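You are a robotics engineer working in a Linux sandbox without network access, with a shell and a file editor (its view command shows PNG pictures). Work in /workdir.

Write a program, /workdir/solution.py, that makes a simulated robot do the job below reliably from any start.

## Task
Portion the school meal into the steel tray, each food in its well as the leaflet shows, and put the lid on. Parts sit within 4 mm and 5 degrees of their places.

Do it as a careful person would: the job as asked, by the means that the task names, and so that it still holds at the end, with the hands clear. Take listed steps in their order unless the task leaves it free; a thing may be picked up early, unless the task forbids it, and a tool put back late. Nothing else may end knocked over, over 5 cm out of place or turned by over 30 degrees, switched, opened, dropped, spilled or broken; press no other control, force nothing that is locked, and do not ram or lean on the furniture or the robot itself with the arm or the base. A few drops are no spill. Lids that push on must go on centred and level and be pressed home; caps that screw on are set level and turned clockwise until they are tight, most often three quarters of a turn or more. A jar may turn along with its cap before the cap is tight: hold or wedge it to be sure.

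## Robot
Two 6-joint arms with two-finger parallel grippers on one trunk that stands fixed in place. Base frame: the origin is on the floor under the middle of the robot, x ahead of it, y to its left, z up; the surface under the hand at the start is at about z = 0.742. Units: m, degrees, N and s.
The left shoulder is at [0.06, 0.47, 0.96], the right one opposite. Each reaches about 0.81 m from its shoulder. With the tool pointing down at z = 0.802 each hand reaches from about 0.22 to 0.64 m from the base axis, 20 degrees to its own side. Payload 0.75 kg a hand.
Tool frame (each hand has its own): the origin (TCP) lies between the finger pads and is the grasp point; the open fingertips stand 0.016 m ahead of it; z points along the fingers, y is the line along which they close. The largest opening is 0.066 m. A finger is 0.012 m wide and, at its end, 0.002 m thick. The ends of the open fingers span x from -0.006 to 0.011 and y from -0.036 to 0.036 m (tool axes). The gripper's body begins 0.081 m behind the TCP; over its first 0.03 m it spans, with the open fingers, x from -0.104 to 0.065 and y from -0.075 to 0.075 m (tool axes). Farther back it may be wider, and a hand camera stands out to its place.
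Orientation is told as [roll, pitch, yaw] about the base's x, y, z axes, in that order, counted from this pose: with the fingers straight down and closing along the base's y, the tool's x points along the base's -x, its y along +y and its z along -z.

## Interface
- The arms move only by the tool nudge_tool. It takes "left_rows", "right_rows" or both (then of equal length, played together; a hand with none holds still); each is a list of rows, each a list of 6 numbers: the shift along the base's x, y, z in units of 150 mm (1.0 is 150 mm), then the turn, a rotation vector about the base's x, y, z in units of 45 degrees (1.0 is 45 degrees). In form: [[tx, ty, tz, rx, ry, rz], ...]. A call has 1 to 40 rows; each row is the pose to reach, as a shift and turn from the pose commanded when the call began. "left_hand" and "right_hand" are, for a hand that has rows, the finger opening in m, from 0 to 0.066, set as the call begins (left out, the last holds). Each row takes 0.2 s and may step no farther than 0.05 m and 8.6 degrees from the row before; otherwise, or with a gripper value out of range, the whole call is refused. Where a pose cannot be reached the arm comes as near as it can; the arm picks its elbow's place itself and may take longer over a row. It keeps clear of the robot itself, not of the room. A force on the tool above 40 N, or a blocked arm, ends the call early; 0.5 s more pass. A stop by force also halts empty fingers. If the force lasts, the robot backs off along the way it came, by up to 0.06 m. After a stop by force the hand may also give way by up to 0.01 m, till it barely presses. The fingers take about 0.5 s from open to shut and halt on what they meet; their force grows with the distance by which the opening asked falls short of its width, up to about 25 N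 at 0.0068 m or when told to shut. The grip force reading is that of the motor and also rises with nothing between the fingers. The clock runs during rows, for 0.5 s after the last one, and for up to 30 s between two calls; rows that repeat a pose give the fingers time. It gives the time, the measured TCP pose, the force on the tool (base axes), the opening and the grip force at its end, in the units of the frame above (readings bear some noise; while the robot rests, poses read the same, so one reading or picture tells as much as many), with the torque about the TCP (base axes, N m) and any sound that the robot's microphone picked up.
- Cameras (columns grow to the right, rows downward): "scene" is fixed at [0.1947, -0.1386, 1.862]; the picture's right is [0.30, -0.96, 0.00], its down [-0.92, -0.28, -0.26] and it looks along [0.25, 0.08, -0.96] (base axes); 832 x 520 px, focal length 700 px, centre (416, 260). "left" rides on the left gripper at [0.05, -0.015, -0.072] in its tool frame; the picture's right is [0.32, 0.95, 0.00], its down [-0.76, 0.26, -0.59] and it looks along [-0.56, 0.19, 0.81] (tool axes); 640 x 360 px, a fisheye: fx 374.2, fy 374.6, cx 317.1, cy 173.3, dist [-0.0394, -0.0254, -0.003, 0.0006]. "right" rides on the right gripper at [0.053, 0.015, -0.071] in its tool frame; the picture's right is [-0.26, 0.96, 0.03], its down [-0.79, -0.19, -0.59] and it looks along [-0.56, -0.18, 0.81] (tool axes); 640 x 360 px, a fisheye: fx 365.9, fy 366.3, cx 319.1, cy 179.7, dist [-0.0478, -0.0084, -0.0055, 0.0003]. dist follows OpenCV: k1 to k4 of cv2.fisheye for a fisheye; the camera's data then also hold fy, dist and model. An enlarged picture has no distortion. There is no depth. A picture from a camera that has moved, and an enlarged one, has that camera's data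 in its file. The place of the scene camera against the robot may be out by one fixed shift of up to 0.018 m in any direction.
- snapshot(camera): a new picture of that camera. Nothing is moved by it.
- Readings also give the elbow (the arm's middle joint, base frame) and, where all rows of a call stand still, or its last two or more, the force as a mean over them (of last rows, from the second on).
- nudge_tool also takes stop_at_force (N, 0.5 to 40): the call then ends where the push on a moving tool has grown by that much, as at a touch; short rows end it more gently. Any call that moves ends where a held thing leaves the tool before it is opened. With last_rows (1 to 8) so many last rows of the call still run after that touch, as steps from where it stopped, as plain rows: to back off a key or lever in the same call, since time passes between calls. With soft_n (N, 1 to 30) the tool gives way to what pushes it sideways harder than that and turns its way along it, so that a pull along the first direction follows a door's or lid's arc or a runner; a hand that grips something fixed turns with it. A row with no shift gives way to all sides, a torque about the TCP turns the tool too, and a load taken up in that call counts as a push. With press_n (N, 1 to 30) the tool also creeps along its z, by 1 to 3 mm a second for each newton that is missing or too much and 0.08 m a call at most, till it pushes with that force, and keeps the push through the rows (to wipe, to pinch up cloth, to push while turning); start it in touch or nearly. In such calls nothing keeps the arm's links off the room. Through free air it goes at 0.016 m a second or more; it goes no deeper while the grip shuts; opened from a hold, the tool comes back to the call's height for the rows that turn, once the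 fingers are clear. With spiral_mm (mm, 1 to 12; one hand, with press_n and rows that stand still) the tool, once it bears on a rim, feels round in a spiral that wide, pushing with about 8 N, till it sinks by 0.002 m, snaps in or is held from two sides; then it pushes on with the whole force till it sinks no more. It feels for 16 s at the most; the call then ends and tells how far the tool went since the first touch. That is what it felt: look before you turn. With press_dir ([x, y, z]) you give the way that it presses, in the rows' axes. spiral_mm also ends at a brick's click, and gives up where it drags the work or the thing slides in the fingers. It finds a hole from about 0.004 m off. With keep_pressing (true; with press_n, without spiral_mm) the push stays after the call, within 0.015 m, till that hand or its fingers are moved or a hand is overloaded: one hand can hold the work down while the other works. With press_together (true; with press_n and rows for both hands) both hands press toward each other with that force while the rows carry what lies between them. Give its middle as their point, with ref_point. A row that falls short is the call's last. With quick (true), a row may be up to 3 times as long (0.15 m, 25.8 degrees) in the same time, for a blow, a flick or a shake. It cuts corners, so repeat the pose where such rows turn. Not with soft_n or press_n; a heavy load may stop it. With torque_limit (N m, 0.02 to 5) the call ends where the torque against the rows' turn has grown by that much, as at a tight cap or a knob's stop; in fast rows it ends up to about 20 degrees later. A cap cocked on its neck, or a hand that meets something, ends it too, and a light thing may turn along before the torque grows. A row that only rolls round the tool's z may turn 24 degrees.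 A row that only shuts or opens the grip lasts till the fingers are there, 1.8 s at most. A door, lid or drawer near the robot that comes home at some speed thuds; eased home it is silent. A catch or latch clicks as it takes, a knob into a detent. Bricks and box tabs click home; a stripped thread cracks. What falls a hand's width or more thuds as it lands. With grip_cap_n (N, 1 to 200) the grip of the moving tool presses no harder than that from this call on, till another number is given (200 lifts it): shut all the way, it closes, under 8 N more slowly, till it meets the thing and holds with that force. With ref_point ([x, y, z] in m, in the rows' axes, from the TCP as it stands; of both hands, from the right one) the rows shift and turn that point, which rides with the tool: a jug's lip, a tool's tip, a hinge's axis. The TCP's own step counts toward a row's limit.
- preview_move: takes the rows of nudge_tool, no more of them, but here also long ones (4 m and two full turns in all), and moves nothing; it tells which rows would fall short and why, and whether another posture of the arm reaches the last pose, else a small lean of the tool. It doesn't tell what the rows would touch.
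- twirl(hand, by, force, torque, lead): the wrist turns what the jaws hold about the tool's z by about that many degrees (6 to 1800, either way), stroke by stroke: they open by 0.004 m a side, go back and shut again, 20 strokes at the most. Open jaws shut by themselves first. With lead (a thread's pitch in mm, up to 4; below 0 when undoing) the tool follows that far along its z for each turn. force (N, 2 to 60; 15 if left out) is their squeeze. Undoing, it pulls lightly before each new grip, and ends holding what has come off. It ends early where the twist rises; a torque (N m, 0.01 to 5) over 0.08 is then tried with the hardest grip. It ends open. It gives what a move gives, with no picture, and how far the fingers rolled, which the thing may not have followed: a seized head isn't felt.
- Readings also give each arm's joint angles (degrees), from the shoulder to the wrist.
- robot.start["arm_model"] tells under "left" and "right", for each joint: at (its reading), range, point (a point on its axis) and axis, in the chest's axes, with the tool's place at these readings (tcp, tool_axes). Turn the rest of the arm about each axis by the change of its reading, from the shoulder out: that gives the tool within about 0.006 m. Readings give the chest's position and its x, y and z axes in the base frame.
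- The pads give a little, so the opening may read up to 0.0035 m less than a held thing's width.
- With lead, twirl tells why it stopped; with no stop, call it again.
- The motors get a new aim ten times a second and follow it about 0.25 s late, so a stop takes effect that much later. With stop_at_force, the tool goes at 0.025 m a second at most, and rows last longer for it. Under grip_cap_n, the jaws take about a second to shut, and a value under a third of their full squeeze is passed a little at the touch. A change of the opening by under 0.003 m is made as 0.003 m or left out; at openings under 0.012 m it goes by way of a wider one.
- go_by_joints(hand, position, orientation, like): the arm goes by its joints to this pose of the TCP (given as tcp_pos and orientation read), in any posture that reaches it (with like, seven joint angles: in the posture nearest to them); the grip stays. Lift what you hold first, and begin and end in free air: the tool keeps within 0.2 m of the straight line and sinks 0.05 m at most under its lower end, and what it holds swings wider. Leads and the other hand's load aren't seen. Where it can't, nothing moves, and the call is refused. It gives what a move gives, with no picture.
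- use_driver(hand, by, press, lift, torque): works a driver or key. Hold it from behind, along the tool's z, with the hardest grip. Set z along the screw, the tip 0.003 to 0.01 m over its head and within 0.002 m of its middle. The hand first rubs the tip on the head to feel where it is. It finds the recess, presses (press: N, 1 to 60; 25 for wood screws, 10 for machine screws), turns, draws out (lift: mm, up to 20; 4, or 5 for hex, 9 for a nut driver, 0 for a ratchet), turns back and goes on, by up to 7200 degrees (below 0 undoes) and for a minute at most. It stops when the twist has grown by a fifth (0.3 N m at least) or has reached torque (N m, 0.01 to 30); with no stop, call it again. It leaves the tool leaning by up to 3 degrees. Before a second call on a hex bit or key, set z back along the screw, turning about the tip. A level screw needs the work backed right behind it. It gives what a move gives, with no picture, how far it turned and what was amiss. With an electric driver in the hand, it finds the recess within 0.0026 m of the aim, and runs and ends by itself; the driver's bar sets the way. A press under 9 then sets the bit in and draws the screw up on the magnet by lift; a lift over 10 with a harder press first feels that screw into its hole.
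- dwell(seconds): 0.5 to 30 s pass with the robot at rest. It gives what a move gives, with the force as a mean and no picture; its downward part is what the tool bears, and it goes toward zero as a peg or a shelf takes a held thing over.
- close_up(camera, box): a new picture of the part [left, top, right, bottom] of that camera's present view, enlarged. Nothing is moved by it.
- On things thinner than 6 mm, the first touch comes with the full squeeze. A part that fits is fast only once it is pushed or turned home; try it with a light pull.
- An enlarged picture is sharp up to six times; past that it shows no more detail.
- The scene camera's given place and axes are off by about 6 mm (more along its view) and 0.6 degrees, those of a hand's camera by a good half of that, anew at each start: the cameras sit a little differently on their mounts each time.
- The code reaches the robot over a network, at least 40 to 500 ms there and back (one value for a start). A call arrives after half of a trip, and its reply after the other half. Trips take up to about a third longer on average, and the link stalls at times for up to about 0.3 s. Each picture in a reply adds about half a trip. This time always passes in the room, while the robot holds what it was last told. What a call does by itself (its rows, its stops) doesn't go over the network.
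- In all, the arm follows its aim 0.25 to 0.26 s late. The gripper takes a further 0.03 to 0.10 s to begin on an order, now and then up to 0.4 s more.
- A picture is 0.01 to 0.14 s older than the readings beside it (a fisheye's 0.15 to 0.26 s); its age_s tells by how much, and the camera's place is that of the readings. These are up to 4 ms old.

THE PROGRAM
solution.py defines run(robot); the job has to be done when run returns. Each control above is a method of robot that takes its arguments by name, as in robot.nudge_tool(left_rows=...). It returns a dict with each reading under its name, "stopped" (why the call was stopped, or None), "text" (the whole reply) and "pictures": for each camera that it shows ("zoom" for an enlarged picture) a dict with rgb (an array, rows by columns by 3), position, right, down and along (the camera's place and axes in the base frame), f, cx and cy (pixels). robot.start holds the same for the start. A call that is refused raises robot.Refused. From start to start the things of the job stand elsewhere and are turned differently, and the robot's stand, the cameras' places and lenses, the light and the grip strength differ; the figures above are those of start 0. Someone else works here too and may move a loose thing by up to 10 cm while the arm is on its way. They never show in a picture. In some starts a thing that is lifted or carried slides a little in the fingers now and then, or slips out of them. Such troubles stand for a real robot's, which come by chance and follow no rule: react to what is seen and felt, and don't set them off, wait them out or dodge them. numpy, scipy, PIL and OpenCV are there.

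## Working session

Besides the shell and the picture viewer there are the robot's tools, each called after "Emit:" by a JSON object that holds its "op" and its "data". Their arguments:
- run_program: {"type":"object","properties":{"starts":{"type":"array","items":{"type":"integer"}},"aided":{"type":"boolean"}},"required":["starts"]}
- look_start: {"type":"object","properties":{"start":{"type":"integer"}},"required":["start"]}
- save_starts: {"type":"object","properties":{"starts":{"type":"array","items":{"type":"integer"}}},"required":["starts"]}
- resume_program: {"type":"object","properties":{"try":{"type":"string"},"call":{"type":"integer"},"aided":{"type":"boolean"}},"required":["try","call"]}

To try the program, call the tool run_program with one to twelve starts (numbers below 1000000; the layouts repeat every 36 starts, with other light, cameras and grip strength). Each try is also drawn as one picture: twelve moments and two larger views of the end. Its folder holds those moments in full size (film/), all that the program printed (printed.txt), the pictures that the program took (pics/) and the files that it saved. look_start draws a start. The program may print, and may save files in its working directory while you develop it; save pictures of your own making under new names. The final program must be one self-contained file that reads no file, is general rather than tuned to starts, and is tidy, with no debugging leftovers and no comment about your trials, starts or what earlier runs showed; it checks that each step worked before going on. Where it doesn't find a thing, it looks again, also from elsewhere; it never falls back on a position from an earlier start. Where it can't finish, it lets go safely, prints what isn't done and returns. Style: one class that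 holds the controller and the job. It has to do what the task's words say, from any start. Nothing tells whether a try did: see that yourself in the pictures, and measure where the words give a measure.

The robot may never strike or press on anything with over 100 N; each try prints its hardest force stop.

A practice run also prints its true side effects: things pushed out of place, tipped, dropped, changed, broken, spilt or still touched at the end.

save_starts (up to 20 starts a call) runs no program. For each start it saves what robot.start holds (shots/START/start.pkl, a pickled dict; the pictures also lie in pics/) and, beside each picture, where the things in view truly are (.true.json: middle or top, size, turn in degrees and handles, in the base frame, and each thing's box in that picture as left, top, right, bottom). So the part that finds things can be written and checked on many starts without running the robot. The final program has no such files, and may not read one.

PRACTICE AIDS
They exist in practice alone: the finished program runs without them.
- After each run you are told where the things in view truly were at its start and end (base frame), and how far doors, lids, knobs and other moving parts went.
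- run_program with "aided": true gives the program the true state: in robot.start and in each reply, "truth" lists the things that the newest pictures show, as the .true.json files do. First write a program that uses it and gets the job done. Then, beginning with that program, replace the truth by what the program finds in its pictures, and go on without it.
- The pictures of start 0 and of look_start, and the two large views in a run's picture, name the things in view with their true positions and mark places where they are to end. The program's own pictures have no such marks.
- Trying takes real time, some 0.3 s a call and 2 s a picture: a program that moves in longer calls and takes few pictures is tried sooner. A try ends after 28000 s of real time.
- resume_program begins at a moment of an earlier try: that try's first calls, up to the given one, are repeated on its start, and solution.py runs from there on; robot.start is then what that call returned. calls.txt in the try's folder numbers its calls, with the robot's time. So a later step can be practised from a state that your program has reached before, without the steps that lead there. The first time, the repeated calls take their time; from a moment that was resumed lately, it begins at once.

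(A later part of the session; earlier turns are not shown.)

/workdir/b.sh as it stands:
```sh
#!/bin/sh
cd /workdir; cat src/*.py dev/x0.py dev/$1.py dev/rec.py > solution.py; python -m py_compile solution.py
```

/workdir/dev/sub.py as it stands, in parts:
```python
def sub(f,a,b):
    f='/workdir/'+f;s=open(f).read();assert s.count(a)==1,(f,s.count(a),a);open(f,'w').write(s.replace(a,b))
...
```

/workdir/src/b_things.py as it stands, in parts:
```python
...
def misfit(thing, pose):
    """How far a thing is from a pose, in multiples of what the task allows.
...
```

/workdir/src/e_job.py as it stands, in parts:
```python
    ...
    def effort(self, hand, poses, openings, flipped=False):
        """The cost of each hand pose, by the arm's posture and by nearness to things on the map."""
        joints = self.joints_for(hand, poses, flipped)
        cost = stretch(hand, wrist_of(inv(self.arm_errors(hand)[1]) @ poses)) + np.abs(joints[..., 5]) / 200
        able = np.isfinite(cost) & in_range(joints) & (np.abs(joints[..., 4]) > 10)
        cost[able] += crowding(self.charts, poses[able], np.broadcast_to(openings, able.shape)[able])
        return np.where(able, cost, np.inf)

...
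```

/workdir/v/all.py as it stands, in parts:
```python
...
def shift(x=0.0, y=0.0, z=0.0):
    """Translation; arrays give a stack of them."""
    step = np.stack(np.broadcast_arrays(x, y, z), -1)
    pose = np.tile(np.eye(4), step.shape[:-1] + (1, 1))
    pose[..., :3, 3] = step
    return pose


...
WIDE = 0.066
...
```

```bash
cd /workdir; cat src/g_lid.py src/h_run.py; cat dev/x0.py dev/x5.py dev/x4.py dev/rec.py s.sh
```

```text
    # ------------------------------------------------------------------------------- the lid

    def seats(self):
        """The two poses in which the lid sits on the tray."""
        return self.tray.pose @ level(0, 0, (RIM - SKIRT) * self.tray.scale, np.array([0, 180]))

    def lid_ways(self):
        """The ways in which the right hand can take the lid and put it on, cheapest first."""
        grips = lid_grips(self.lid)
        taking = self.lid.pose @ np.array([[taking_lid(g, p) for p in TAKING] for g in grips])
        leaving = np.array([[leaving_lid(g, p) for p in LEAVING] for g in grips])
        self.chart(self.lid)
        costs = [[self.sequence_costs(taking, flipped)] for flipped in (False, True)]
        for chart in self.charts:
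            paint(chart, underside(self.lid, 0.85), int(1000 * (self.lid.pose[2, 3] + SKIRT)))
            paint(chart, underside(self.tray, 1.08), int(self.ground.min()))
        ways = []
        for flipped, seat in product((False, True), self.seats()):
            take, leave = costs[flipped][0], self.sequence_costs(seat @ leaving, flipped)
            for i in np.flatnonzero(np.isfinite(take.min(1) + leave.min(1))):
                first, last = taking[i, take[i].argmin(), -1], seat @ leaving[i, leave[i].argmin(), 0]
                joints = self.joints_for('right', shift(z=0.04) @ np.array([first] + between(first, last, 6)), flipped)
                turning = np.abs(np.diff(joints, axis=0)).max()
                if in_range(joints).all() and turning < 45:
                    ways.append(SimpleNamespace(
                        cost=grips[i].cost + take[i].min() + leave[i].min() + turning / 5, grip=grips[i],
                        seat=seat, flipped=flipped, taking=TAKING[take[i].argmin()],
                        leaving=LEAVING[leave[i].argmin()]))
        return sorted(ways, key=lambda way: way.cost)

    def sequence_costs(self, poses, flipped):
        """The cost of each sequence of poses, by grip and pitch."""
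        joints = self.joints_for('right', np.concatenate([poses, shift(z=0.05) @ poses], 2), flipped)
        steady = ((np.abs(np.diff(joints, axis=2)).max((2, 3)) < 60) & in_range(joints).all(2)
                  & (np.abs(joints[..., 4]).min(2) > 14))
        cost = self.effort('right', shift(z=-0.009) @ poses, WIDE, flipped).max(2) + [0, 5, 14]
        return np.where(steady, cost, np.inf)

    def way_under_lid(self, views):
        """Looks under the lid till it finds a place that its stand leaves free; the hand waits there."""
        plan_middle = [*self.lid.pose[:2, 3], self.tray.pose[2, 3]]
        strip = np.transpose(grid(np.linspace(0, BITE + 0.012, 15), np.linspace(-0.02, 0.02, 11), [0]))
        ways, views, last = self.lid_ways(), [without(view, [self.lid]) for view in views], None
        if not ways:
            raise RuntimeError('the lid is out of reach')
        for _ in range(8):
            plan = plan_view(views, plan_middle, (0.2, 0.2), 0.002)
            bare = np.max([np.where(trust > 0, likeness(rgb, 'table') > 0.5, -1)
                           for rgb, trust in plan.layers], 0)
            for way in ways:
                points = carry(self.lid.pose @ way.grip.edge @ turn('z', way.grip.heading), strip)
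                under = bare[tuple(((points - plan.points[0, 0])[:, :2] / plan.cell).astype(int).T)]
                way.risk = 300 * np.mean(under == 0) + 30 * np.mean(under < 0)
            way = min(ways, key=lambda way: way.cost + way.risk - 5 * (way is last))
            self.say('under', way.cost, way.risk, last and last.risk, way.grip.edge[:2, 3], way.grip.heading, way.grip.roll, way.flipped, way.taking, way.leaving) #DEV
            if way is last:
                return way
            before = self.lid.pose @ taking_lid(way.grip, way.taking)[0]
            self.chart()
            self.travel('right', before, flipped=way.flipped, opening=WIDE)
            self.settle('right', before, 0.002)
            self.say('before', difference(before, self.pose('right'))) #DEV
            views.append(without(self.picture('right'), [self.lid]))
            last = way
        raise RuntimeError('no free place was found under the lid')

    def lid_in_hand(self, held):
        """The held lid as the scene camera shows it, with its pose in the hand's frame."""
        lid = thing_at('lid', self.pose('right') @ held.pose, held.scale)
        view = self.look('scene', middle_of(lid), 0.21)
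        for reach in (0.015, 0.04):
            seen = fit(lid, [view], np.array([0.25, 0.35, 0.1, 45, 80, 140, 0]) * reach, reach)
            self.note(lid, seen, view) #DEV
            if seen.match > 0.45 and self.gap('right') > 0.002:
                return thing_at('lid', inv(self.pose('right')) @ seen.pose, seen.scale)
        raise RuntimeError('the lid has slipped')

    def carry_lid(self, held, goal):
        """Moves the hand that holds the lid straight on, till it is above a pose."""
        end = self.joints_for('right', goal, self.flipped('right'))
        self.glide('right', *self.arch('right', end, held, straight=True), step=0.02, hold=3)

    def fetch_lid(self, way):
        """Takes the lid and leans it on the tray's far rim; if that fails, it goes back on its stand."""
        before, under, bearing = self.lid.pose @ taking_lid(way.grip, way.taking)
        self.confirm(self.lid)
        self.glide('right', under, step=0.008)
        self.glide('right', bearing, step=0.005)
        self.set_fingers('right', 0, hold=7, grip_cap_n=7)
        self.set_fingers('right', 0, grip_cap_n=200)
        self.say('shut', self.gap('right'), self.reading['right_grip_force'], difference(bearing, self.pose('right'))) #DEV
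        held = thing_at('lid', inv(holding_lid(way.grip)), self.lid.scale)
        goal = shift(*OVERSHOOT * (way.seat @ way.grip.edge)[:3, 0]) @ way.seat @ hinged(way.grip, way.leaving)
        try:
            self.glide('right', shift(z=0.04) @ bearing, step=0.006, hold=2)
            held = self.lid_in_hand(held)
            self.confirm(self.tray)
            self.carry_lid(held, goal @ inv(held.pose))
            for _ in range(2):
                held = self.lid_in_hand(held)
                self.settle('right', shift(z=0.024) @ goal @ inv(held.pose), 0.0015, 3)
            self.glide('right', goal @ inv(held.pose), step=0.004)
        except RuntimeError:
            if self.gap('right') > 0.002:
                self.carry_lid(held, shift(z=0.04) @ bearing)
                self.glide('right', bearing, step=0.006)
                self.set_fingers('right', WIDE)
                self.glide('right', under, before, step=0.006)
            raise

    def lower_lid(self, way):
        """Draws the lid back till its skirt hooks on the far rim, and lets it down off the finger."""
        _, lowered, clear = way.seat @ leaving_lid(way.grip, way.leaving)
        outward = -(way.seat @ way.grip.edge)[:3, 0]
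        paint(self.ground, underside(self.lid, 0.9), int(1000 * (self.lid.pose[2, 3] + SKIRT)))
        self.lid.pose = way.seat
        self.chart()
        self.peek('down') #DEV
        self.glide('right', shift(*(OVERSHOOT + 0.011) * outward) @ self.pose('right'), step=0.003)
        self.peek('hooked') #DEV
        self.set_fingers('right', 0.02)
        self.set_fingers('right', WIDE)
        self.glide('right', lowered, step=0.004)
        self.settle('right', lowered, 0.002, 2)
        self.peek('low') #DEV
        for further in (0, 0.025, 0.05):
            self.glide('right', shift(*further * outward) @ clear, step=0.004, hold=2)
            seen = fit(self.lid, [self.look('scene', middle_of(self.lid), 0.23)],
                       (0.015, 0.015, 0.002, 0, 0, 3, 0), 0.035)
            self.note(self.lid, seen, None) #DEV
            self.lid.pose = seen.pose
            if (seen.pose - way.seat)[:3, 3] @ outward < further + 0.012:
                break
        self.peek('out') #DEV
        self.chart()

    def point_at(self, points):
        """Brings the shut right hand over the first of these points; gives its handiest poses at them."""
        yaw, lean = grid(np.arange(0, 360, 15), np.arange(-42, 43, 6))
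        poses = shift(*points.T)[:, None] @ turn('z', yaw) @ TOOL_DOWN @ turn('y', lean)
        cost = self.effort('right', shift(z=0.016) @ poses[0], 0) + (lean / 6) ** 2
        if not np.isfinite(cost.min()):
            raise RuntimeError('the hand does not reach the lid')
        poses = poses[:, cost.argmin()]
        self.travel('right', poses[0], opening=0, grip_cap_n=200)
        self.settle('right', shift(z=0.022) @ poses[0], 0.002)
        return poses

    def press_on(self, point, force):
        """Presses down on the lid with about this force; gives the height of the fingertips then."""
        pose, = self.point_at(point[None])
        for depth in np.arange(0, 0.03, 0.003):
            self.glide('right', shift(z=-depth) @ pose, step=0.004)
            height = carry(self.pose('right'), hand_points(0))[:, 2].min()
            if height - point[2] + depth > 0.005 and self.reading['right_contact_force'][2] > force:
                break
        self.say('proud', height - point[2], depth, self.reading['right_contact_force'][2]) #DEV
        self.glide('right', shift(z=0.03) @ pose)
        return height

    def press_lid(self):
        """Presses the lid home. A lid that rides on the rim is lowest on the side that overhangs,
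        and is pushed in from there."""
        for _ in range(6):
            self.refind('right', self.lid)
            if not lies_in(self.lid, self.tray):
                break
            self.lid.pose[2, 3] = self.seats()[0, 2, 3]
            self.chart()
            self.peek('press') #DEV
            half = half_size(self.lid)
            corners = np.array([[1, 1, 0], [-1, 1, 0], [-1, -1, 0], [1, -1, 0]])
            spots = carry(self.lid.pose, corners * (half - 0.04) + [0, 0, half[2]])
            proud = np.array([self.press_on(spot, 8) - spot[2] for spot in spots])
            if np.abs(proud).max() < 0.004 and np.ptp(proud) < 0.0028:
                self.press_on(spots.mean(0), 20)
                self.peek('home') #DEV
                return
            side = (corners + np.roll(corners, 1, 0))[np.argmin(proud + np.roll(proud, 1))] / 2
            overhang = max(-side @ (inv(self.lid.pose) @ self.tray.pose)[:3, 3], 0)
            start, end = self.point_at(carry(self.lid.pose, side * (half + [[0.022], [-overhang - 0.004]])
                                             - [0, 0, 0.002]))
            self.glide('right', start, end, step=0.004)
            self.glide('right', shift(z=0.04) @ start)
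        raise RuntimeError('the lid does not sit on the tray')

    # ------------------------------------------------------------------------------- the job

    def set_up(self):
        views = self.calibrate()
        self.find_vessels(views)
        near = [view for view in views + self.inspect('right', middle_of(self.tray), 0.23)
                if view.camera != 'scene']
        tray = fit(self.tray, steep_views(near, self.tray), (0.004, 0.004, 0.006, 0, 0, 1, 0.02), 0.006,
                   [self.lid])
        self.find_vessels(views, tray.pose[2, 3])
        self.say('tray', tray.pose[2, 3], tray.scale, tray.match, self.true(tray)['size'][1] / 0.285 if self.true(tray) else 0) #DEV
        self.tray = tray
        self.pan_home = self.pan.pose

    def serve(self, course):
        """Brings one food to its place, and sets it again while it lies there too inexactly."""
        limits = [0.9, 0.68, 0.72, 0.8, 0.85, 0.9]
        for _ in range(12):
            place = self.place_of(course)
            taken = [self.place_of(other) for other in range(len(MENU)) if other != course]
            wanted = [food for food in self.foods if food.kind == MENU[course][0]
                      and all(misfit(food, pose) > 2 for pose in taken)]
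            wanted = [food for food in wanted if norm((food.pose - place)[:3, 3]) < 0.04] or wanted
            if any(misfit(food, place) < limits[0] for food in wanted):
                return
            if len(limits) == 1:
                break
            way = cheapest([self.plan_move(food, place) for food in wanted])
            path = self.plan_pan(wanted) if way.cost > AWKWARD else None
            if path is not None:
                self.slide(self.pan, path)
                self.survey()
                continue
            if way.cost > AWKWARD:
                way = cheapest([way, self.plan_room(wanted, place)])
            if not np.isfinite(way.cost):
                raise RuntimeError(f'no way was found to serve the {MENU[course][0]}')
            self.transfer(way)
            if lies_in(self.foods[-1], self.tray):
                limits.pop(0)
        raise RuntimeError(f'the {MENU[course][0]} does not lie in its place')

    def portion(self):
        self.survey()
        for _ in range(3):
            path = self.plan_tray()
            if path is None:
                break
            self.slide(self.tray, path)
            self.refind('right', self.tray)
        for course in range(len(MENU)):
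            self.serve(course)
        self.survey()
        for course in range(len(MENU)):
            self.serve(course)
        while misfit(self.pan, self.pan_home) > 4:
            self.slide(self.pan, np.array(between(self.pan.pose, self.pan_home, 8)))
            self.refind('left', self.pan)

    def cover(self):
        views = self.refind('right', self.lid)
        if norm((self.lid.pose - self.tray.pose)[:2, 3]) > 0.08:
            self.refind('right', self.tray)
            way = self.way_under_lid(views)
            self.fetch_lid(way)
            self.lower_lid(way)
        self.press_lid()

    def withdraw(self):
        """Lets go and takes both hands away from the work."""
        for hand in HANDS:
            if self.skyline is not None and np.abs(self.joints(hand) - PARKED).max() > 5:
                self.set_fingers(hand, max(self.gap(hand) + 0.008, 0.035))
                self.park(hand)
                self.jump(hand, PARKED)

    def persist(self, step, tries):
        """Does a step, beginning it anew after any trouble; tells whether it got done."""
        for _ in range(tries):
            try:
                self.withdraw()
                step()
                return True
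            except (RuntimeError, self.robot.Refused) as trouble:
                print(f'Trouble: {trouble}')
        return False

    def run(self):
        steps = [(self.set_up, 3, 'finding the things'), (self.portion, 12, 'portioning the food'),
                 (self.cover, 5, 'putting the lid on')]
        while steps and self.persist(*steps[0][:2]):
            steps.pop(0)
        self.persist(self.withdraw, 2)
        print('Not done: ' + ', '.join(step[2] for step in steps) if steps else 'The meal is packed.')

class Base(MealPacker):
    NAMES={'tray':'school meal tray','lid':'school meal tray lid','pan':'serving pan','rice':'rice round','corn':'corn cob piece','tempeh':'tempeh block','melon':'watermelon piece','drumstick':'fried drumstick'}
    YAW0={'tray':90,'lid':90,'pan':90,'melon':90}
    tally=[];extra=[];G=None;out=None
    def say(s,*a):
        f=lambda x:(np.round(x*[1e3,1e3,1e3,1,1,1],1).tolist() if x.shape==(6,) else x.round(4).tolist()) if isinstance(x,np.ndarray) else round(float(x),4) if isinstance(x,(float,np.floating)) else x
        s.out=s.out or open('say.txt','w');print(len(s.robot.log)-1,*map(f,a),file=s.out,flush=True)
    def true(s,t):
        for e in s.robot.log[::-1]:
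            if e[0] in('close_up','snapshot','start'):
                c=[x for x in e[2].get('truth',[]) if x['name']==s.NAMES[t.kind]]
                return min(c,key=lambda x:norm(x['centre']-middle_of(t))) if c else None
    def tpose(s,t):
        x=s.true(t)
        return None if x is None else level(*x['centre'],x['yaw']+s.YAW0.get(t.kind,0))@shift(z=-half_size(t)[2]/2)
    def note(s,guess,seen,view):
        s.extra.append((len(s.robot.log)-1,dict(vars(guess)),dict(vars(seen))))
        p=s.tpose(guess);e='-'
        if p is not None:
            if guess.kind=='tray' and view is None:s.G=shift(*(seen.pose-p)[:3,3])
            e=difference(seen.pose,p if s.G is None else s.G@p);e[5]=wrap(yaw_of(p)-yaw_of(seen.pose),PERIOD[guess.kind])*(PERIOD[guess.kind]>15);e[3:5]=s.true(guess)['tilt'],0
        s.say('  see',guess.kind,'m%.2f s%.2f'%(seen.match,seen.seen),difference(guess.pose,seen.pose),'err',e)
    def peek(s,tag):
        if 'truth' not in s.robot.start:return
        s.look('scene',middle_of(s.tray),.24);l,t=s.tpose(s.lid),s.tpose(s.tray)
        if l is None or t is None:return
        rel=difference(np.eye(4),inv(t)@l);rel[5]=wrap(rel[5],180);rel[3]=s.true(s.lid)['tilt']
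        s.say(tag,rel,'tray',difference(s.tray.pose,s.G@t))
    def survey(s):
        s.say('survey');super().survey()
        if not hasattr(s,'saved'):s.saved=1;_pk.dump({k:v for k,v in vars(s).items() if k not in('robot','charts','skyline','extra','out')},open('world.pkl','wb'))
    def persist(s,step,tries):
        def f():
            try:step()
            except Exception as e:s.say('TROUBLE',repr(e),[(x.name,x.lineno) for x in _tb.extract_tb(e.__traceback__)][1:]);raise
        return super().persist(f,tries)

class Dev(Base):pass

class Dev(Base):
    def serve(s,c):pass

import pickle as _pk, traceback as _tb
LIMIT=globals().get('LIMIT',1150)
class Rec:
    def __init__(s,robot):
        s._r=robot;s.start=robot.start;s.Refused=robot.Refused;s.log=[('start',{},s._pack(robot.start))];s.last=robot.start;s.truth=robot.start.get('truth',[])
    def _pack(s,r):
        r=dict(r);r['pictures']={k:dict(c,rgb=cv2.imencode('.png',np.asarray(c['rgb']))[1]) for k,c in r.get('pictures',{}).items()};return r
    def __getattr__(s,n):
        def f(**kw):
            if len(s.log)>LIMIT:raise SystemError('call limit')
            try:r=getattr(s._r,n)(**kw)
            except s.Refused as e:
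                s.log.append((n,kw,str(e)));print('REFUSED',len(s.log)-1,n,e);raise
            s.log.append((n,kw,s._pack(r)));s.last=r
            if r.get('stopped'):print('STOP',len(s.log)-1,r['stopped'])
            return r
        return f
def run(robot):
    rec=Rec(robot);m=Dev(rec)
    try:m.run()
    except Exception:print(_tb.format_exc())
    finally:_pk.dump(dict(log=rec.log,errors=m.errors,extra=m.extra,tally=m.tally),open('log.pkl','wb'))
def thing(r,name,k=0):
    t=[x for x in r['truth'] if x['name']==name]
    return t[k] if len(t)>k else None
#!/bin/sh
# compact view of say.txt: s.sh run from to [pattern]
awk -v a=$2 -v b=$3 '$1>=a&&$1<=b' /workdir/runs/$1/say.txt | grep -E "${4:-.}" | sed -E 's/, / /g; s/-?0\.0\b/0/g; s/\.0\b//g; s/ +see//; s/ 0 0 0\]/]/g' | cut -c1-170
```

```bash
cd /workdir/dev; cat sub.py; cat t16.py; cat > /tmp/e.py <<'E'
from sub import *
sub('src/h_run.py',"misfit(food, pose) > 2 for","misfit(food, pose) > 1.4 for")
sub('src/g_lid.py',"""        cost = self.effort('right', shift(z=-0.009) @ poses, WIDE, flipped).max(2) + [0, 5, 14]
        return np.where(steady, cost, np.inf)""","""        exact, lower = (self.effort('right', shift(z=-sag) @ poses, WIDE, flipped).max(2) for sag in (0, 0.009))
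        return np.where(steady, np.clip(lower, exact, exact + 50) + [0, 5, 14], np.inf)""")
sub('dev/rec.py',"print(_tb.format_exc())","print(_tb.format_exc()[-700:])")
E
PYTHONPATH=$PYTHONPATH:. python /tmp/e.py
```

```text
def sub(f,a,b):
    f='/workdir/'+f;s=open(f).read();assert s.count(a)==1,(f,s.count(a),a);open(f,'w').write(s.replace(a,b))
def cut(f,a,b,new):
    """replace from a up to (not including) b"""
    f='/workdir/'+f;s=open(f).read();assert s.count(a)==1,(f,s.count(a),a);i=s.index(a);j=s.index(b,i+1) if b else len(s);open(f,'w').write(s[:i]+new+s[j:])
"""offline dry run of the planning on saved starts"""
from w import *
def dry(m):
    o=[];m.pan_home=m.pan.pose;g=[thing_at(t.kind,t.pose,t.scale) for t in (m.pan,m.tray)]
    def slide(v,p):
        c,h,_=m.slide_grip(v,p);d=difference(v.pose,p[-1]);o.append('%s(%.0f,%.0f,%.0f %s%.0f)'%(v.kind.upper(),d[0]*1e3,d[1]*1e3,d[5],h[0],c));m.relocate(v,p[-1])
    def transfer(w):
        was=w.food.pose;m.foods.remove(w.food);m.foods.append(w.food);w.food.pose=w.goal
        o.append(('%s%s%.0f'%(w.food.kind[0],'' if w.hand=='right' else 'L',w.cost)) if lies_in(w.food,m.tray) else '>%s%.0f'%(w.food.kind[0],w.cost))
    m.slide,m.transfer,m.survey,m.refind=slide,transfer,lambda:0,lambda *a:0
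    try:m.portion()
    except RuntimeError as e:o.append('FAIL '+str(e))
    return o
if __name__=='__main__':
  for n in list(map(int,sys.argv[1:])) or range(36):
    m=shot_world(n);t0=time.time()
    paint(m.table_top,np.vstack([underside(t,1.15) for t in (m.pan,m.tray)]+[np.c_[np.argwhere(m.table_top[::10,::10])/100+MAP_CORNER,np.zeros(int(m.table_top[::10,::10].sum()))]]),1)
    print(n,*dry(m),'%.0fs'%(time.time()-t0),flush=True)
    import resource;W=m.lid_ways();print('   lid',len(W),[round(w.cost) for w in W[:16:5]],resource.getrusage(0).ru_maxrss//1000,'MB')
```

```bash
cd /workdir; ./b.sh x5; cd dev; (python t16.py 8 16 19 31 2>&1 | cut -c1-200) & (python t16.py 0 5 14 25 2>&1 | cut -c1-200); wait
```

```text
8 r4 r13 >r15 r3 >c17 c5 >d42 d29 >m21 m8 >t31 t18 >t16 t4 12s
   lid 47 [14, 20, 22, 25] 405 MB
16 TRAY(-75,45,0 r1) r4 >r14 r2 >r14 r2 >c18 c5 PAN(-30,-15,0 l2) >d40 d25 >m16 m3 >t21 t9 >t13 t0 PAN(30,15,0 l20) 18s
   lid 52 [10, 16, 22, 26] 434 MB
19 r2 r10 >r18 r6 >c14 c2 >d48 d36 >m15 m2 >t21 t9 >t15 t1 14s
   lid 92 [9, 16, 19, 19] 492 MB
31 r4 r12 >r16 r4 >c19 c7 >d46 d32 >m24 m12 >t41 t29 >t20 t8 13s
   lid 13 [25, 39, 82] 625 MB
0 TRAY(-75,15,-10 r3) r19 >r22 r10 >r22 r10 cL9 PAN(-60,-30,0 l37) >d59 d47 >m18 m5 tL9 tL1 PAN(60,30,-0 l15) 23s
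   lid 12 [56, 99, 147] 401 MB
5 TRAY(30,60,30 r3) r0 r0 r4 c1 PAN(-30,15,-12 l12) >d37 d15 m1 t9 >t13 t0 PAN(30,-15,12 l31) 15s
   lid 16 [27, 33, 38, 52] 458 MB
14 TRAY(-135,-45,80 r65) r2 r4 r15 >c13 c1 >d33 d21 >m13 m0 >t20 t8 >t13 t0 17s
   lid 49 [3, 6, 6, 7] 481 MB
25 r0 r4 >r24 r12 c1 >d50 d15 >m13 m0 >t20 t8 >t12 t0 10s
   lid 1 [65] 495 MB
```

Emit:
{"op": "run_program", "data": {"starts": [25,104,105,106,107,108], "aided": true}}

```text
start 25: the program ran to its end; ended at 1719 s after 702 calls; force stops 0; side effects: none; picture: runs/027_start25/film.png
truly, at the start (base frame, m): school meal tray middle [0.371, -0.256, 0.771], turned 144.0 degrees; rice round middle [0.383, 0.153, 0.771], turned 67.0 degrees; rice round middle [0.363, 0.083, 0.771], turned -66.0 degrees; rice round middle [0.359, 0.02, 0.771], turned -50.0 degrees; tempeh block middle [0.487, 0.156, 0.761], turned -53.0 degrees; tempeh block middle [0.439, 0.072, 0.761], turned 157.0 degrees; fried drumstick middle [0.553, -0.024, 0.768], turned 164.0 degrees; corn cob piece middle [0.43, -0.001, 0.77], turned -148.0 degrees; watermelon piece middle [0.574, 0.118, 0.765], turned -114.0 degrees; school meal tray lid middle [0.312, -0.535, 0.803], turned 168.0 degrees; serving pan middle [0.463, 0.068, 0.76], turned -103.0 degrees; leaflet middle [0.706, -0.244, 0.88], turned -100.0 degrees
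truly, at the end (base frame, m): school meal tray middle [0.364, -0.261, 0.771], turned 145.0 degrees; rice round middle [0.275, -0.316, 0.77], turned 50.0 degrees; rice round middle [0.328, -0.241, 0.77], turned 97.0 degrees; rice round middle [0.302, -0.279, 0.77], turned -70.0 degrees; tempeh block middle [0.406, -0.29, 0.76], turned -127.0 degrees; tempeh block middle [0.405, -0.289, 0.777], turned 54.0 degrees; fried drumstick middle [0.356, -0.359, 0.767], turned -125.0 degrees; corn cob piece middle [0.453, -0.219, 0.77], turned -19.0 degrees; watermelon piece middle [0.377, -0.172, 0.764], turned 145.0 degrees; school meal tray lid middle [0.37, -0.236, 0.8], turned 146.0 degrees; lid stand middle [0.307, -0.55, 0.775], turned -93.0 degrees
Trouble: the lid was not found
Trouble: the lid was not found
Trouble: the lid was not found
Trouble: the lid was not found
Trouble: the lid was not found
Not done: putting the lid on

start 104: the program ran to its end; ended at 2252 s after 822 calls; force stops 0; side effects: none; picture: runs/027_start104/film.png
truly, at the start (base frame, m): school meal tray middle [0.426, -0.216, 0.767], turned 105.0 degrees; rice round middle [0.377, 0.285, 0.767], turned 47.0 degrees; rice round middle [0.371, 0.187, 0.767], turned -53.0 degrees; rice round middle [0.364, 0.089, 0.767], turned -44.0 degrees; tempeh block middle [0.48, 0.264, 0.757], turned 20.0 degrees; tempeh block middle [0.465, 0.148, 0.757], turned 180.0 degrees; fried drumstick middle [0.559, 0.195, 0.764], turned 0.0 degrees; corn cob piece middle [0.43, 0.09, 0.766], turned 144.0 degrees; watermelon piece middle [0.565, 0.077, 0.761], turned -151.0 degrees; school meal tray lid middle [0.386, -0.426, 0.8], turned -102.0 degrees; serving pan middle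 [0.473, 0.167, 0.756], turned -103.0 degrees
truly, at the end (base frame, m): school meal tray middle [0.407, -0.151, 0.767], turned 105.0 degrees; rice round middle [0.391, -0.112, 0.767], turned -27.0 degrees; rice round middle [0.301, -0.135, 0.767], turned 71.0 degrees; rice round middle [0.346, -0.125, 0.767], turned -49.0 degrees; tempeh block middle [0.42, -0.198, 0.773], turned -165.0 degrees; tempeh block middle [0.419, -0.199, 0.756], turned 14.0 degrees; fried drumstick middle [0.337, -0.223, 0.763], turned -166.0 degrees; corn cob piece middle [0.502, -0.176, 0.766], turned -150.0 degrees; watermelon piece middle [0.475, -0.089, 0.76], turned 105.0 degrees; school meal tray lid middle [0.409, -0.15, 0.792], turned -75.0 degrees
The meal is packed.

start 105: the program ran to its end; ended at 2288 s after 862 calls; force stops 0; side effects: none; picture: runs/027_start105/film.png
truly, at the start (base frame, m): school meal tray middle [0.441, -0.159, 0.767], turned 176.0 degrees; rice round middle [0.288, 0.304, 0.768], turned 92.0 degrees; rice round middle [0.307, 0.232, 0.768], turned -32.0 degrees; rice round middle [0.326, 0.158, 0.768], turned -87.0 degrees; tempeh block middle [0.4, 0.337, 0.758], turned -62.0 degrees; tempeh block middle [0.372, 0.263, 0.758], turned -138.0 degrees; fried drumstick middle [0.467, 0.345, 0.764], turned -72.0 degrees; corn cob piece middle [0.419, 0.168, 0.767], turned -36.0 degrees; watermelon piece middle [0.503, 0.246, 0.761], turned -37.0 degrees; school meal tray lid middle [0.541, -0.377, 0.799], turned -99.0 degrees; serving pan middle [0.4, 0.266, 0.757], turned -78.0 degrees; leaflet middle [0.729, 0.038, 0.868], turned -79.0 degrees; serving glove box middle [0.699, 0.409, 0.773], turned -70.0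 degrees
truly, at the end (base frame, m): school meal tray middle [0.4, -0.128, 0.767], turned 98.0 degrees; rice round middle [0.299, -0.1, 0.767], turned -159.0 degrees; rice round middle [0.346, -0.092, 0.767], turned 110.0 degrees; rice round middle [0.388, -0.087, 0.767], turned -154.0 degrees; tempeh block middle [0.406, -0.178, 0.757], turned 7.0 degrees; tempeh block middle [0.406, -0.177, 0.773], turned -172.0 degrees; fried drumstick middle [0.322, -0.189, 0.763], turned -172.0 degrees; corn cob piece middle [0.491, -0.165, 0.766], turned 145.0 degrees; watermelon piece middle [0.474, -0.076, 0.76], turned 97.0 degrees; school meal tray lid middle [0.403, -0.129, 0.791], turned -82.0 degrees
The meal is packed.

start 106: the program ran to its end; ended at 1851 s after 685 calls; force stops 0; side effects: none; picture: runs/027_start106/film.png
truly, at the start (base frame, m): school meal tray middle [0.574, -0.133, 0.762], turned 97.0 degrees; rice round middle [0.457, 0.106, 0.762], turned 35.0 degrees; rice round middle [0.35, 0.15, 0.762], turned 19.0 degrees; rice round middle [0.367, 0.052, 0.762], turned 140.0 degrees; tempeh block middle [0.427, 0.232, 0.752], turned -50.0 degrees; tempeh block middle [0.429, 0.161, 0.752], turned 151.0 degrees; fried drumstick middle [0.5, 0.249, 0.759], turned 117.0 degrees; corn cob piece middle [0.338, 0.203, 0.761], turned -99.0 degrees; watermelon piece middle [0.523, 0.14, 0.756], turned 134.0 degrees; school meal tray lid middle [0.559, -0.491, 0.793], turned -64.0 degrees; serving pan middle [0.442, 0.175, 0.751], turned -75.0 degrees
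truly, at the end (base frame, m): school meal tray middle [0.51, -0.193, 0.762], turned 117.0 degrees; rice round middle [0.408, -0.199, 0.761], turned -1.0 degrees; rice round middle [0.489, -0.157, 0.761], turned -3.0 degrees; rice round middle [0.449, -0.179, 0.761], turned -74.0 degrees; tempeh block middle [0.532, -0.234, 0.767], turned -154.0 degrees; tempeh block middle [0.531, -0.237, 0.752], turned 25.0 degrees; fried drumstick middle [0.46, -0.272, 0.758], turned -152.0 degrees; corn cob piece middle [0.608, -0.196, 0.76], turned -118.0 degrees; watermelon piece middle [0.562, -0.121, 0.755], turned 119.0 degrees; school meal tray lid middle [0.513, -0.193, 0.785], turned -63.0 degrees
The meal is packed.

start 107: the program ran to its end; ended at 2139 s after 782 calls; force stops 0; side effects: none; picture: runs/027_start107/film.png
truly, at the start (base frame, m): school meal tray middle [0.477, -0.246, 0.76], turned -5.0 degrees; rice round middle [0.43, 0.182, 0.761], turned -158.0 degrees; rice round middle [0.421, 0.077, 0.761], turned 138.0 degrees; rice round middle [0.427, 0.004, 0.761], turned 66.0 degrees; tempeh block middle [0.484, 0.19, 0.751], turned -84.0 degrees; tempeh block middle [0.501, 0.12, 0.751], turned -7.0 degrees; fried drumstick middle [0.59, 0.041, 0.757], turned 109.0 degrees; corn cob piece middle [0.511, 0.039, 0.76], turned -77.0 degrees; watermelon piece middle [0.605, 0.167, 0.754], turned -164.0 degrees; school meal tray lid middle [0.416, -0.62, 0.792], turned 32.0 degrees; serving pan middle [0.509, 0.106, 0.75], turned -90.0 degrees
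truly, at the end (base frame, m): school meal tray middle [0.481, -0.245, 0.76], turned -6.0 degrees; rice round middle [0.531, -0.154, 0.76], turned -158.0 degrees; rice round middle [0.524, -0.245, 0.76], turned -24.0 degrees; rice round middle [0.527, -0.198, 0.76], turned 42.0 degrees; tempeh block middle [0.433, -0.241, 0.766], turned -96.0 degrees; tempeh block middle [0.433, -0.24, 0.75], turned -95.0 degrees; fried drumstick middle [0.44, -0.156, 0.756], turned 83.0 degrees; corn cob piece middle [0.424, -0.325, 0.759], turned -101.0 degrees; watermelon piece middle [0.514, -0.329, 0.753], turned -6.0 degrees; school meal tray lid middle [0.413, -0.621, 0.795], turned 33.0 degrees
Trouble: the right arm has no way to its goal
Trouble: the right arm has no way to its goal
Trouble: the right arm has no way to its goal
Trouble: the right arm has no way to its goal
Trouble: the right arm has no way to its goal
Not done: putting the lid on

start 108: the program ran to its end; ended at 2846 s after 770 calls; force stops 0; side effects: none; picture: runs/027_start108/film.png
truly, at the start (base frame, m): school meal tray middle [0.436, -0.109, 0.765], turned -79.0 degrees; rice round middle [0.406, 0.309, 0.765], turned -38.0 degrees; rice round middle [0.41, 0.203, 0.765], turned 122.0 degrees; rice round middle [0.399, 0.138, 0.765], turned -16.0 degrees; tempeh block middle [0.484, 0.287, 0.755], turned 138.0 degrees; tempeh block middle [0.478, 0.216, 0.755], turned -167.0 degrees; fried drumstick middle [0.582, 0.239, 0.762], turned -34.0 degrees; corn cob piece middle [0.483, 0.148, 0.764], turned 17.0 degrees; watermelon piece middle [0.571, 0.16, 0.758], turned -85.0 degrees; school meal tray lid middle [0.431, -0.378, 0.797], turned 15.0 degrees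; serving pan middle [0.49, 0.214, 0.754], turned -95.0 degrees; lid stand middle [0.429, -0.365, 0.769], turned -100.0 degrees; leaflet middle [0.762, -0.149, 0.886], turned -99.0 degrees
truly, at the end (base frame, m): school meal tray middle [0.398, -0.073, 0.765], turned -98.0 degrees; rice round middle [0.398, -0.115, 0.764], turned 34.0 degrees; rice round middle [0.488, -0.128, 0.764], turned 46.0 degrees; rice round middle [0.443, -0.12, 0.764], turned -155.0 degrees; tempeh block middle [0.431, 0.276, 0.755], turned 139.0 degrees; tempeh block middle [0.427, 0.204, 0.755], turned -166.0 degrees; fried drumstick middle [0.53, 0.23, 0.762], turned -33.0 degrees; corn cob piece middle [0.32, -0.012, 0.763], turned -165.0 degrees; watermelon piece middle [0.52, 0.15, 0.758], turned -85.0 degrees; school meal tray lid middle [0.431, -0.378, 0.797], turned 15.0 degrees
Trouble: the tray is no longer where it was
Trouble: no way was found to serve the drumstick
Trouble: no way was found to serve the drumstick
Trouble: no way was found to serve the drumstick
Trouble: no way was found to serve the drumstick
Trouble: no way was found to serve the drumstick
Trouble: no way was found to serve the drumstick
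Trouble: no way was found to serve the drumstick
Trouble: no way was found to serve the drumstick
Trouble: no way was found to serve the drumstick
Trouble: no way was found to serve the drumstick
Trouble: no way was found to serve the drumstick
Not done: portioning the food, putting the lid on
```

```bash
cd /workdir; for s in 25 104 105 106 107; do echo "## $s"; ./s.sh 027_start$s 0 2000 "under|before|hooked| low|out|press|proud|home|TROUBLE|see lid| down \[.*tray" | tail -32 | cut -c1-150; done
```

```text
## 25
64 lid m0.62 s2.70 [0 -0.4 0.1] err [1.8 2.8 2.1 0 0 0.2]
448 lid m0.56 s2.78 [0.1 0.3 0.3] err [1.3 0.5 -1.1 0 0 0.2]
483 lid m0.62 s2.71 [-0.1 -0.3 -0.2] err [2 1 -0.9 0 0 0.2]
491 under 78.6824 30 None [-0.1443 -0.06] 15 0 False [30 14] [42 20]
493 before [0.6 -0.3 -0.3 -0.5 0.1 0.1]
494 under 78.6824 3.4545 3.4545 [-0.1443 -0.06] 15 0 False [30 14] [42 20]
495 lid m0.61 s0.88 [0.2 0.3 -0.2] err [1.2 0.6 -0.7 0 0 0.2]
501 lid m0.83 s0.79 [-4.8 0.8 0.4 0.8 0.1 0.5] err [1 3.4 0.3 17 0 1.2]
505 lid m0.44 s0.94 [0 -0.6 -0.3 -0.3 0.4 -0.5] err [1.5 3.7 -0.5 24 0 0.6]
505 lid m0.58 s0.94 [2.4 -0.7 -3 -0.4 1.4 -1.4] err [-0.9 3.8 2.2 24 0 1.1]
509 lid m0.55 s0.94 [0.3 0.2 -0.3 -0.3 0.1 -0.1] err [-1.2 3.7 2.4 22 0 1.5]
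512 down [-16.2 -3.2 92.2 22 0 1] tray [0 0 0 0 0 0.7]
514 hooked [-11.2 -6.6 92.2 22 0 0] tray [-3 -8 0 0 0 1.7]
519 low [-23.3 -10.2 52.2 5 0 1] tray [-3 -8 0 0 0 1.7]
521 lid m0.40 s0.96 [-3.5 -1.1 0.1 0 0 2] err [6.5 18.1 5.8 2 0 0.7]
522 out [-23.9 -9.4 44.2 2 0 1] tray [-3 -8 0 0 0 1.7]
558 TROUBLE RuntimeError('the lid was not found') [('cover' 1709) ('press_lid' 1621) ('refind' 1126)]
594 TROUBLE RuntimeError('the lid was not found') [('cover' 1703) ('refind' 1126)]
630 TROUBLE RuntimeError('the lid was not found') [('cover' 1703) ('refind' 1126)]
666 TROUBLE RuntimeError('the lid was not found') [('cover' 1703) ('refind' 1126)]
702 TROUBLE RuntimeError('the lid was not found') [('cover' 1703) ('refind' 1126)]
## 104
652 under 27.1715 38.1818 67.2727 [-0.02 0.1086] 30 180 False [18 8] [36 14]
654 before [0.8 -1.3 -0.8 -0.1 -0.2 -0.1]
655 under 27.1715 38.1818 38.1818 [-0.02 0.1086] 30 180 False [18 8] [36 14]
656 lid m0.98 s0.77 [-0.3 0.2 0.4 0 0 -0.2] err [-0.5 0.2 -1.4 0 0 -0.3]
662 lid m1.00 s0.67 [-1.8 1.4 -1.3 -0.5 2.3 1.7] err [0.6 2.8 -4.1 13 0 -1]
665 lid m0.75 s0.89 [0.3 -0.1 0 -0.4 0.3 0.4] err [0.1 3.4 -4.3 19 0 -0.9]
667 lid m0.76 s0.89 [0.4 0.3 -0.5 -0.1 -0.6 -0.4] err [0.5 3.4 -3.3 19 0 0]
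671 down [-1.2 -12.1 67.6 17 0 0] tray [0 0 0 0 0 -0.2]
673 hooked [-0.1 -4.1 69.6 16 0 0] tray [1 -2 0 0 0 -0.2]
678 low [-2.5 -21.1 50.6 7 0 2] tray [1 -2 0 0 0 -0.2]
680 lid m0.78 s1.00 [-2.5 19.5 0.1 0 0 2.1] err [-0.5 -0.5 3.4 1 0 -0.3]
681 out [-1.6 -21.3 42.6 1 0 2] tray [1 -2 0 0 0 -0.2]
689 lid m0.66 s2.89 [-1.2 -1 3.5 0 0 -179.8] err [0.8 0.4 -0.1 1 0 -0.5]
690 press [-1.6 -21.3 42.6 1 0 2] tray [1 -2 0 0 0 -0.2]
695 proud 0.0055 0.003 13.8
702 proud 0.0054 0.009 8.5
713 proud 0.002 0.015 9.2
719 proud 0.0054 0.003 12.2
731 lid m0.87 s2.86 [8.2 -23.7 3.9 0 0 178.2] err [1.5 0.1 -0.5 1 0 0.3]
732 press [-3.3 3 42.6 1 0 0] tray [2 -3 0 0 0 0.8]
737 proud 0.0049 0.003 15.3
745 proud 0.0016 0.009 8.1
754 proud 0.0019 0.015 8.1
759 proud 0.0047 0.003 10.5
772 lid m0.87 s2.84 [-14.4 -4.2 1.6 0 0 179.6] err [-0.1 0.3 -0.2 0 0 -0.3]
773 press [2.7 2.4 40.6] tray [-8 -6 0 0 0 -0.2]
779 proud 0.001 0.006 14
788 proud 0.0011 0.015 10.2
797 proud 0.0013 0.015 10.7
805 proud 0.001 0.006 9.1
816 proud 0.0011 0.021 23.6
818 home [-2.2 -0.4 40.6] tray [-6 -5 0 0 0 -0.2]
## 105
66 lid m0.73 s2.92 [-0.1 0.1 0.8] err [-1 -1.8 0.4 0 0 0.1]
324 lid m0.87 s2.91 [0.2 0.3 -0.1 0 0 180] err [-1.7 0 -0.5 0 0 0.1]
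637 lid m0.86 s2.96 [-0.4 -0.2 0 0 0 -180] err [0.1 0.9 -0.5 0 0 0.1]
724 lid m0.87 s2.92 [0.1 0.1 0.4 0 0 180] err [-0.8 -0.5 -0.9 0 0 0.2]
732 under 6.2092 30 None [-0.02 -0.1063] -15 0 False [18 8] [36 14]
734 before [-0.8 -0.2 -1.4 -0.5 0.3 0.2]
735 under 23.279 70.9091 174.1818 [-0.08 -0.1063] -15 0 False [18 8] [36 14]
737 before [1 0.5 -1.1 -0.3 0.1 -0.1]
738 under 23.279 56.3636 56.3636 [-0.08 -0.1063] -15 0 False [18 8] [36 14]
739 lid m0.77 s1.00 [-0.5 0.8 1.1 0 0 -0.1] err [-0.3 -1.5 -2 0 0 0.2]
745 lid m0.99 s0.95 [-1.1 1 0.9 0 -1.3 -1] err [0.5 0.2 -0.8 12 0 0.2]
748 lid m0.81 s0.96 [0.2 -0.5 0.6 0.2 0.3 -0.2] err [1.2 1.8 -2.8 18 0 0]
751 lid m0.86 s0.96 [-0.1 0 0.1 0.1 0.3 0] err [0.8 2.5 -3.4 18 0 0.4]
755 down [-1.5 -11.9 67.3 17 0 0] tray [0 0 0]
757 hooked [1.6 -3.2 68.3 16 0 0] tray [0 -4 0]
762 low [2.8 -18.5 51.3 8 0 -2] tray [0 -4 0]
764 lid m0.35 s0.99 [-3.1 -0.2 0 0 0 0.4] err [-1.9 15.2 4 1 0 -3.4]
765 out [2.6 -19.5 42.3 1 0 -3] tray [0 -4 0]
773 lid m0.53 s2.92 [-2.5 15.8 3.3 0 0 -3.2] err [0.6 -0.6 0.7 1 0 -0.2]
774 press [2.6 -19.5 42.3 1 0 -3] tray [0 -4 0]
785 proud 0.0015 0.009 8.7
791 proud 0.0014 0.006 8.5
796 proud 0.0046 0.003 14.5
802 proud 0.0052 0.006 9.3
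814 lid m0.84 s2.73 [7.2 -24.8 2.1 0 0 -176.3] err [0.4 -0.8 -1.2 0 0 0.1]
815 press [-1.6 3.2 39.3] tray [0 -7 0 0 0 1]
824 proud 0.0005 0.015 8.7
832 proud 0.0012 0.006 8.5
838 proud 0.0008 0.006 11.5
845 proud 0.0003 0.009 8.3
856 proud 0.0007 0.021 21.4
858 home [-2.8 1.4 39.3] tray [4 -4 0 0 0 1]
## 106
66 lid m0.92 s3.00 [-0.2 0.2 -0.6] err [-0.3 -0.7 1.2 0 0 0.1]
540 lid m0.91 s2.95 [-0.2 0 0.4] err [0.9 0.4 0.4 0 0 0.1]
576 lid m0.92 s3.00 [0.3 0.1 -0.3] err [1.5 0.1 0.7 0 0 0.1]
584 under 3.6888 30 None [-0.1412 0] 0 0 True [18 8] [36 14]
590 before [0.5 -0.5 -1.3 -0.1 0.4 0.2]
591 under 3.6888 1.0909 1.0909 [-0.1412 0] 0 0 True [18 8] [36 14]
592 lid m1.00 s1.00 [0.4 -0.7 0.8 0 0 0.2] err [0.7 1 -0.1 0 0 -0.1]
598 lid m0.99 s0.95 [1.3 -3.2 1 0.8 -2 -0.3] err [0.7 1.9 1.2 11 0 0.4]
602 lid m0.91 s0.96 [0.2 0.9 -0.1 -0.4 0.6 -0.2] err [1.8 1.3 0.7 19 0 0.1]
605 lid m0.88 s0.96 [-0.6 -0.1 0.3 -0.1 0.1 0.1] err [1.9 1.3 -0.1 17 0 0.1]
609 down [-13 1 74.8 17 0 0] tray [0 0 0]
611 hooked [-5.3 2.7 76.8 17 0 0] tray [-6 -3 0]
616 low [-6.2 3.2 54.8 7 0 0] tray [-6 -3 0]
618 lid m0.88 s0.97 [-6.7 -6.7 -0.4 0 0 -0.4] err [0.7 0.7 0.9 0 0 0.4]
619 out [1.4 2.7 37.8] tray [-6 -3 0]
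630 lid m0.90 s2.94 [-0.3 0.5 -0.7] err [1.1 0.3 1.6 0 0 0.3]
631 press [1.4 2.7 37.8] tray [-6 -3 0]
641 proud 0.0004 0.018 8.8
649 proud 0.0005 0.009 11.2
656 proud 0.0003 0.009 9.1
666 proud 0.0005 0.015 8.5
679 proud 0 0.027 20.6
681 home [-2.7 1.4 37.8] tray [-2 -1 0]
## 107
601 lid m0.98 s0.81 [-0.9 2.5 0 -0.9 -0.9 0.1] err [1.7 -3 -1.7 11 0 -0.5]
606 TROUBLE RuntimeError('the right arm has no way to its goal') [('cover' 1707) ('fetch_lid' 1554) ('carry_lid' 1537) ('glide' 805)]
619 lid m0.88 s3.00 [-0.5 -0.3 0.1 0 0 0.2] err [-1.1 0 -1.3 0 0 -0.4]
627 under 15.2623 25.8182 None [0.1445 -0.02] -15 180 True [18 8] [36 14]
633 before [-0.8 -0.2 -0.4 0.2 0.2 0]
634 under 15.2623 0 0 [0.1445 -0.02] -15 180 True [18 8] [36 14]
635 lid m0.86 s0.90 [-1 1.1 0.3 0 0 -0.2] err [-0.1 -1.1 -1.6 0 0 -0.2]
641 lid m0.99 s0.81 [-1.4 3.5 0.3 -1.1 -1.1 0.5] err [1.3 -2.6 -2.2 11 0 -1.1]
646 TROUBLE RuntimeError('the right arm has no way to its goal') [('cover' 1707) ('fetch_lid' 1554) ('carry_lid' 1537) ('glide' 805)]
659 lid m0.89 s3.00 [-0.4 0.8 -0.2 0 0 0.5] err [-0.7 0.3 -1.1 0 0 0.1]
667 under 15.238 24.1818 None [0.1445 -0.02] -15 180 True [18 8] [36 14]
673 before [-0.4 -0.1 0 0.1 0 -0.1]
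674 under 15.238 0 0 [0.1445 -0.02] -15 180 True [18 8] [36 14]
675 lid m0.90 s0.91 [-0.9 0.9 0.3 0 0 -0.2] err [0.2 -0.6 -1.4 0 0 0.3]
681 lid m0.98 s0.81 [-1.2 2.4 0 -0.9 -1 0.3] err [1.1 -2.9 -2.2 11 0 -0.4]
686 TROUBLE RuntimeError('the right arm has no way to its goal') [('cover' 1707) ('fetch_lid' 1554) ('carry_lid' 1537) ('glide' 805)]
699 lid m0.86 s3.00 [0.2 -0.7 0.3 0 0 0.2] err [-0.9 0 -1.5 0 0 -0.1]
707 under 15.2135 25.8182 None [0.1445 -0.02] -15 180 True [18 8] [36 14]
714 before [-1.1 0.3 1 -0.4 -0.4 0]
715 under 15.2135 0 0 [0.1445 -0.02] -15 180 True [18 8] [36 14]
716 lid m0.87 s0.92 [-1.1 1.3 0.3 0 0 -0.2] err [0.1 -1.4 -1.7 0 0 0.1]
722 lid m0.98 s0.81 [-3 1.7 0 -1 -1 0.2] err [1.2 -2.7 -1.4 11 0 -0.8]
727 TROUBLE RuntimeError('the right arm has no way to its goal') [('cover' 1707) ('fetch_lid' 1554) ('carry_lid' 1537) ('glide' 805)]
740 lid m0.79 s3.00 [-1.3 -1.3 3 0 0 0.3] err [-1.7 0.2 -1.5 2 0 -0.4]
748 under 21.0944 23.6364 None [0.1445 -0.04] -15 180 True [18 8] [36 14]
758 before [1.6 -0.2 6.9 0 -1.1 -0.5]
759 under 15.1865 0 0 [0.1445 -0.02] -15 180 True [18 8] [36 14]
762 before [0.6 -0.9 -2.6 -0.2 0.1 -0.1]
763 under 15.1865 0 0 [0.1445 -0.02] -15 180 True [18 8] [36 14]
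764 lid m0.75 s0.91 [-2.1 2 1.1 0 0 -0.3] err [0.5 -1.7 -2.6 2 0 -0.2]
770 lid m0.97 s0.81 [-2 2.2 0.1 -0.9 -0.9 0] err [1.3 -2.5 -2.1 11 0 -0.7]
775 TROUBLE RuntimeError('the right arm has no way to its goal') [('cover' 1707) ('fetch_lid' 1554) ('carry_lid' 1537) ('glide' 805)]
```

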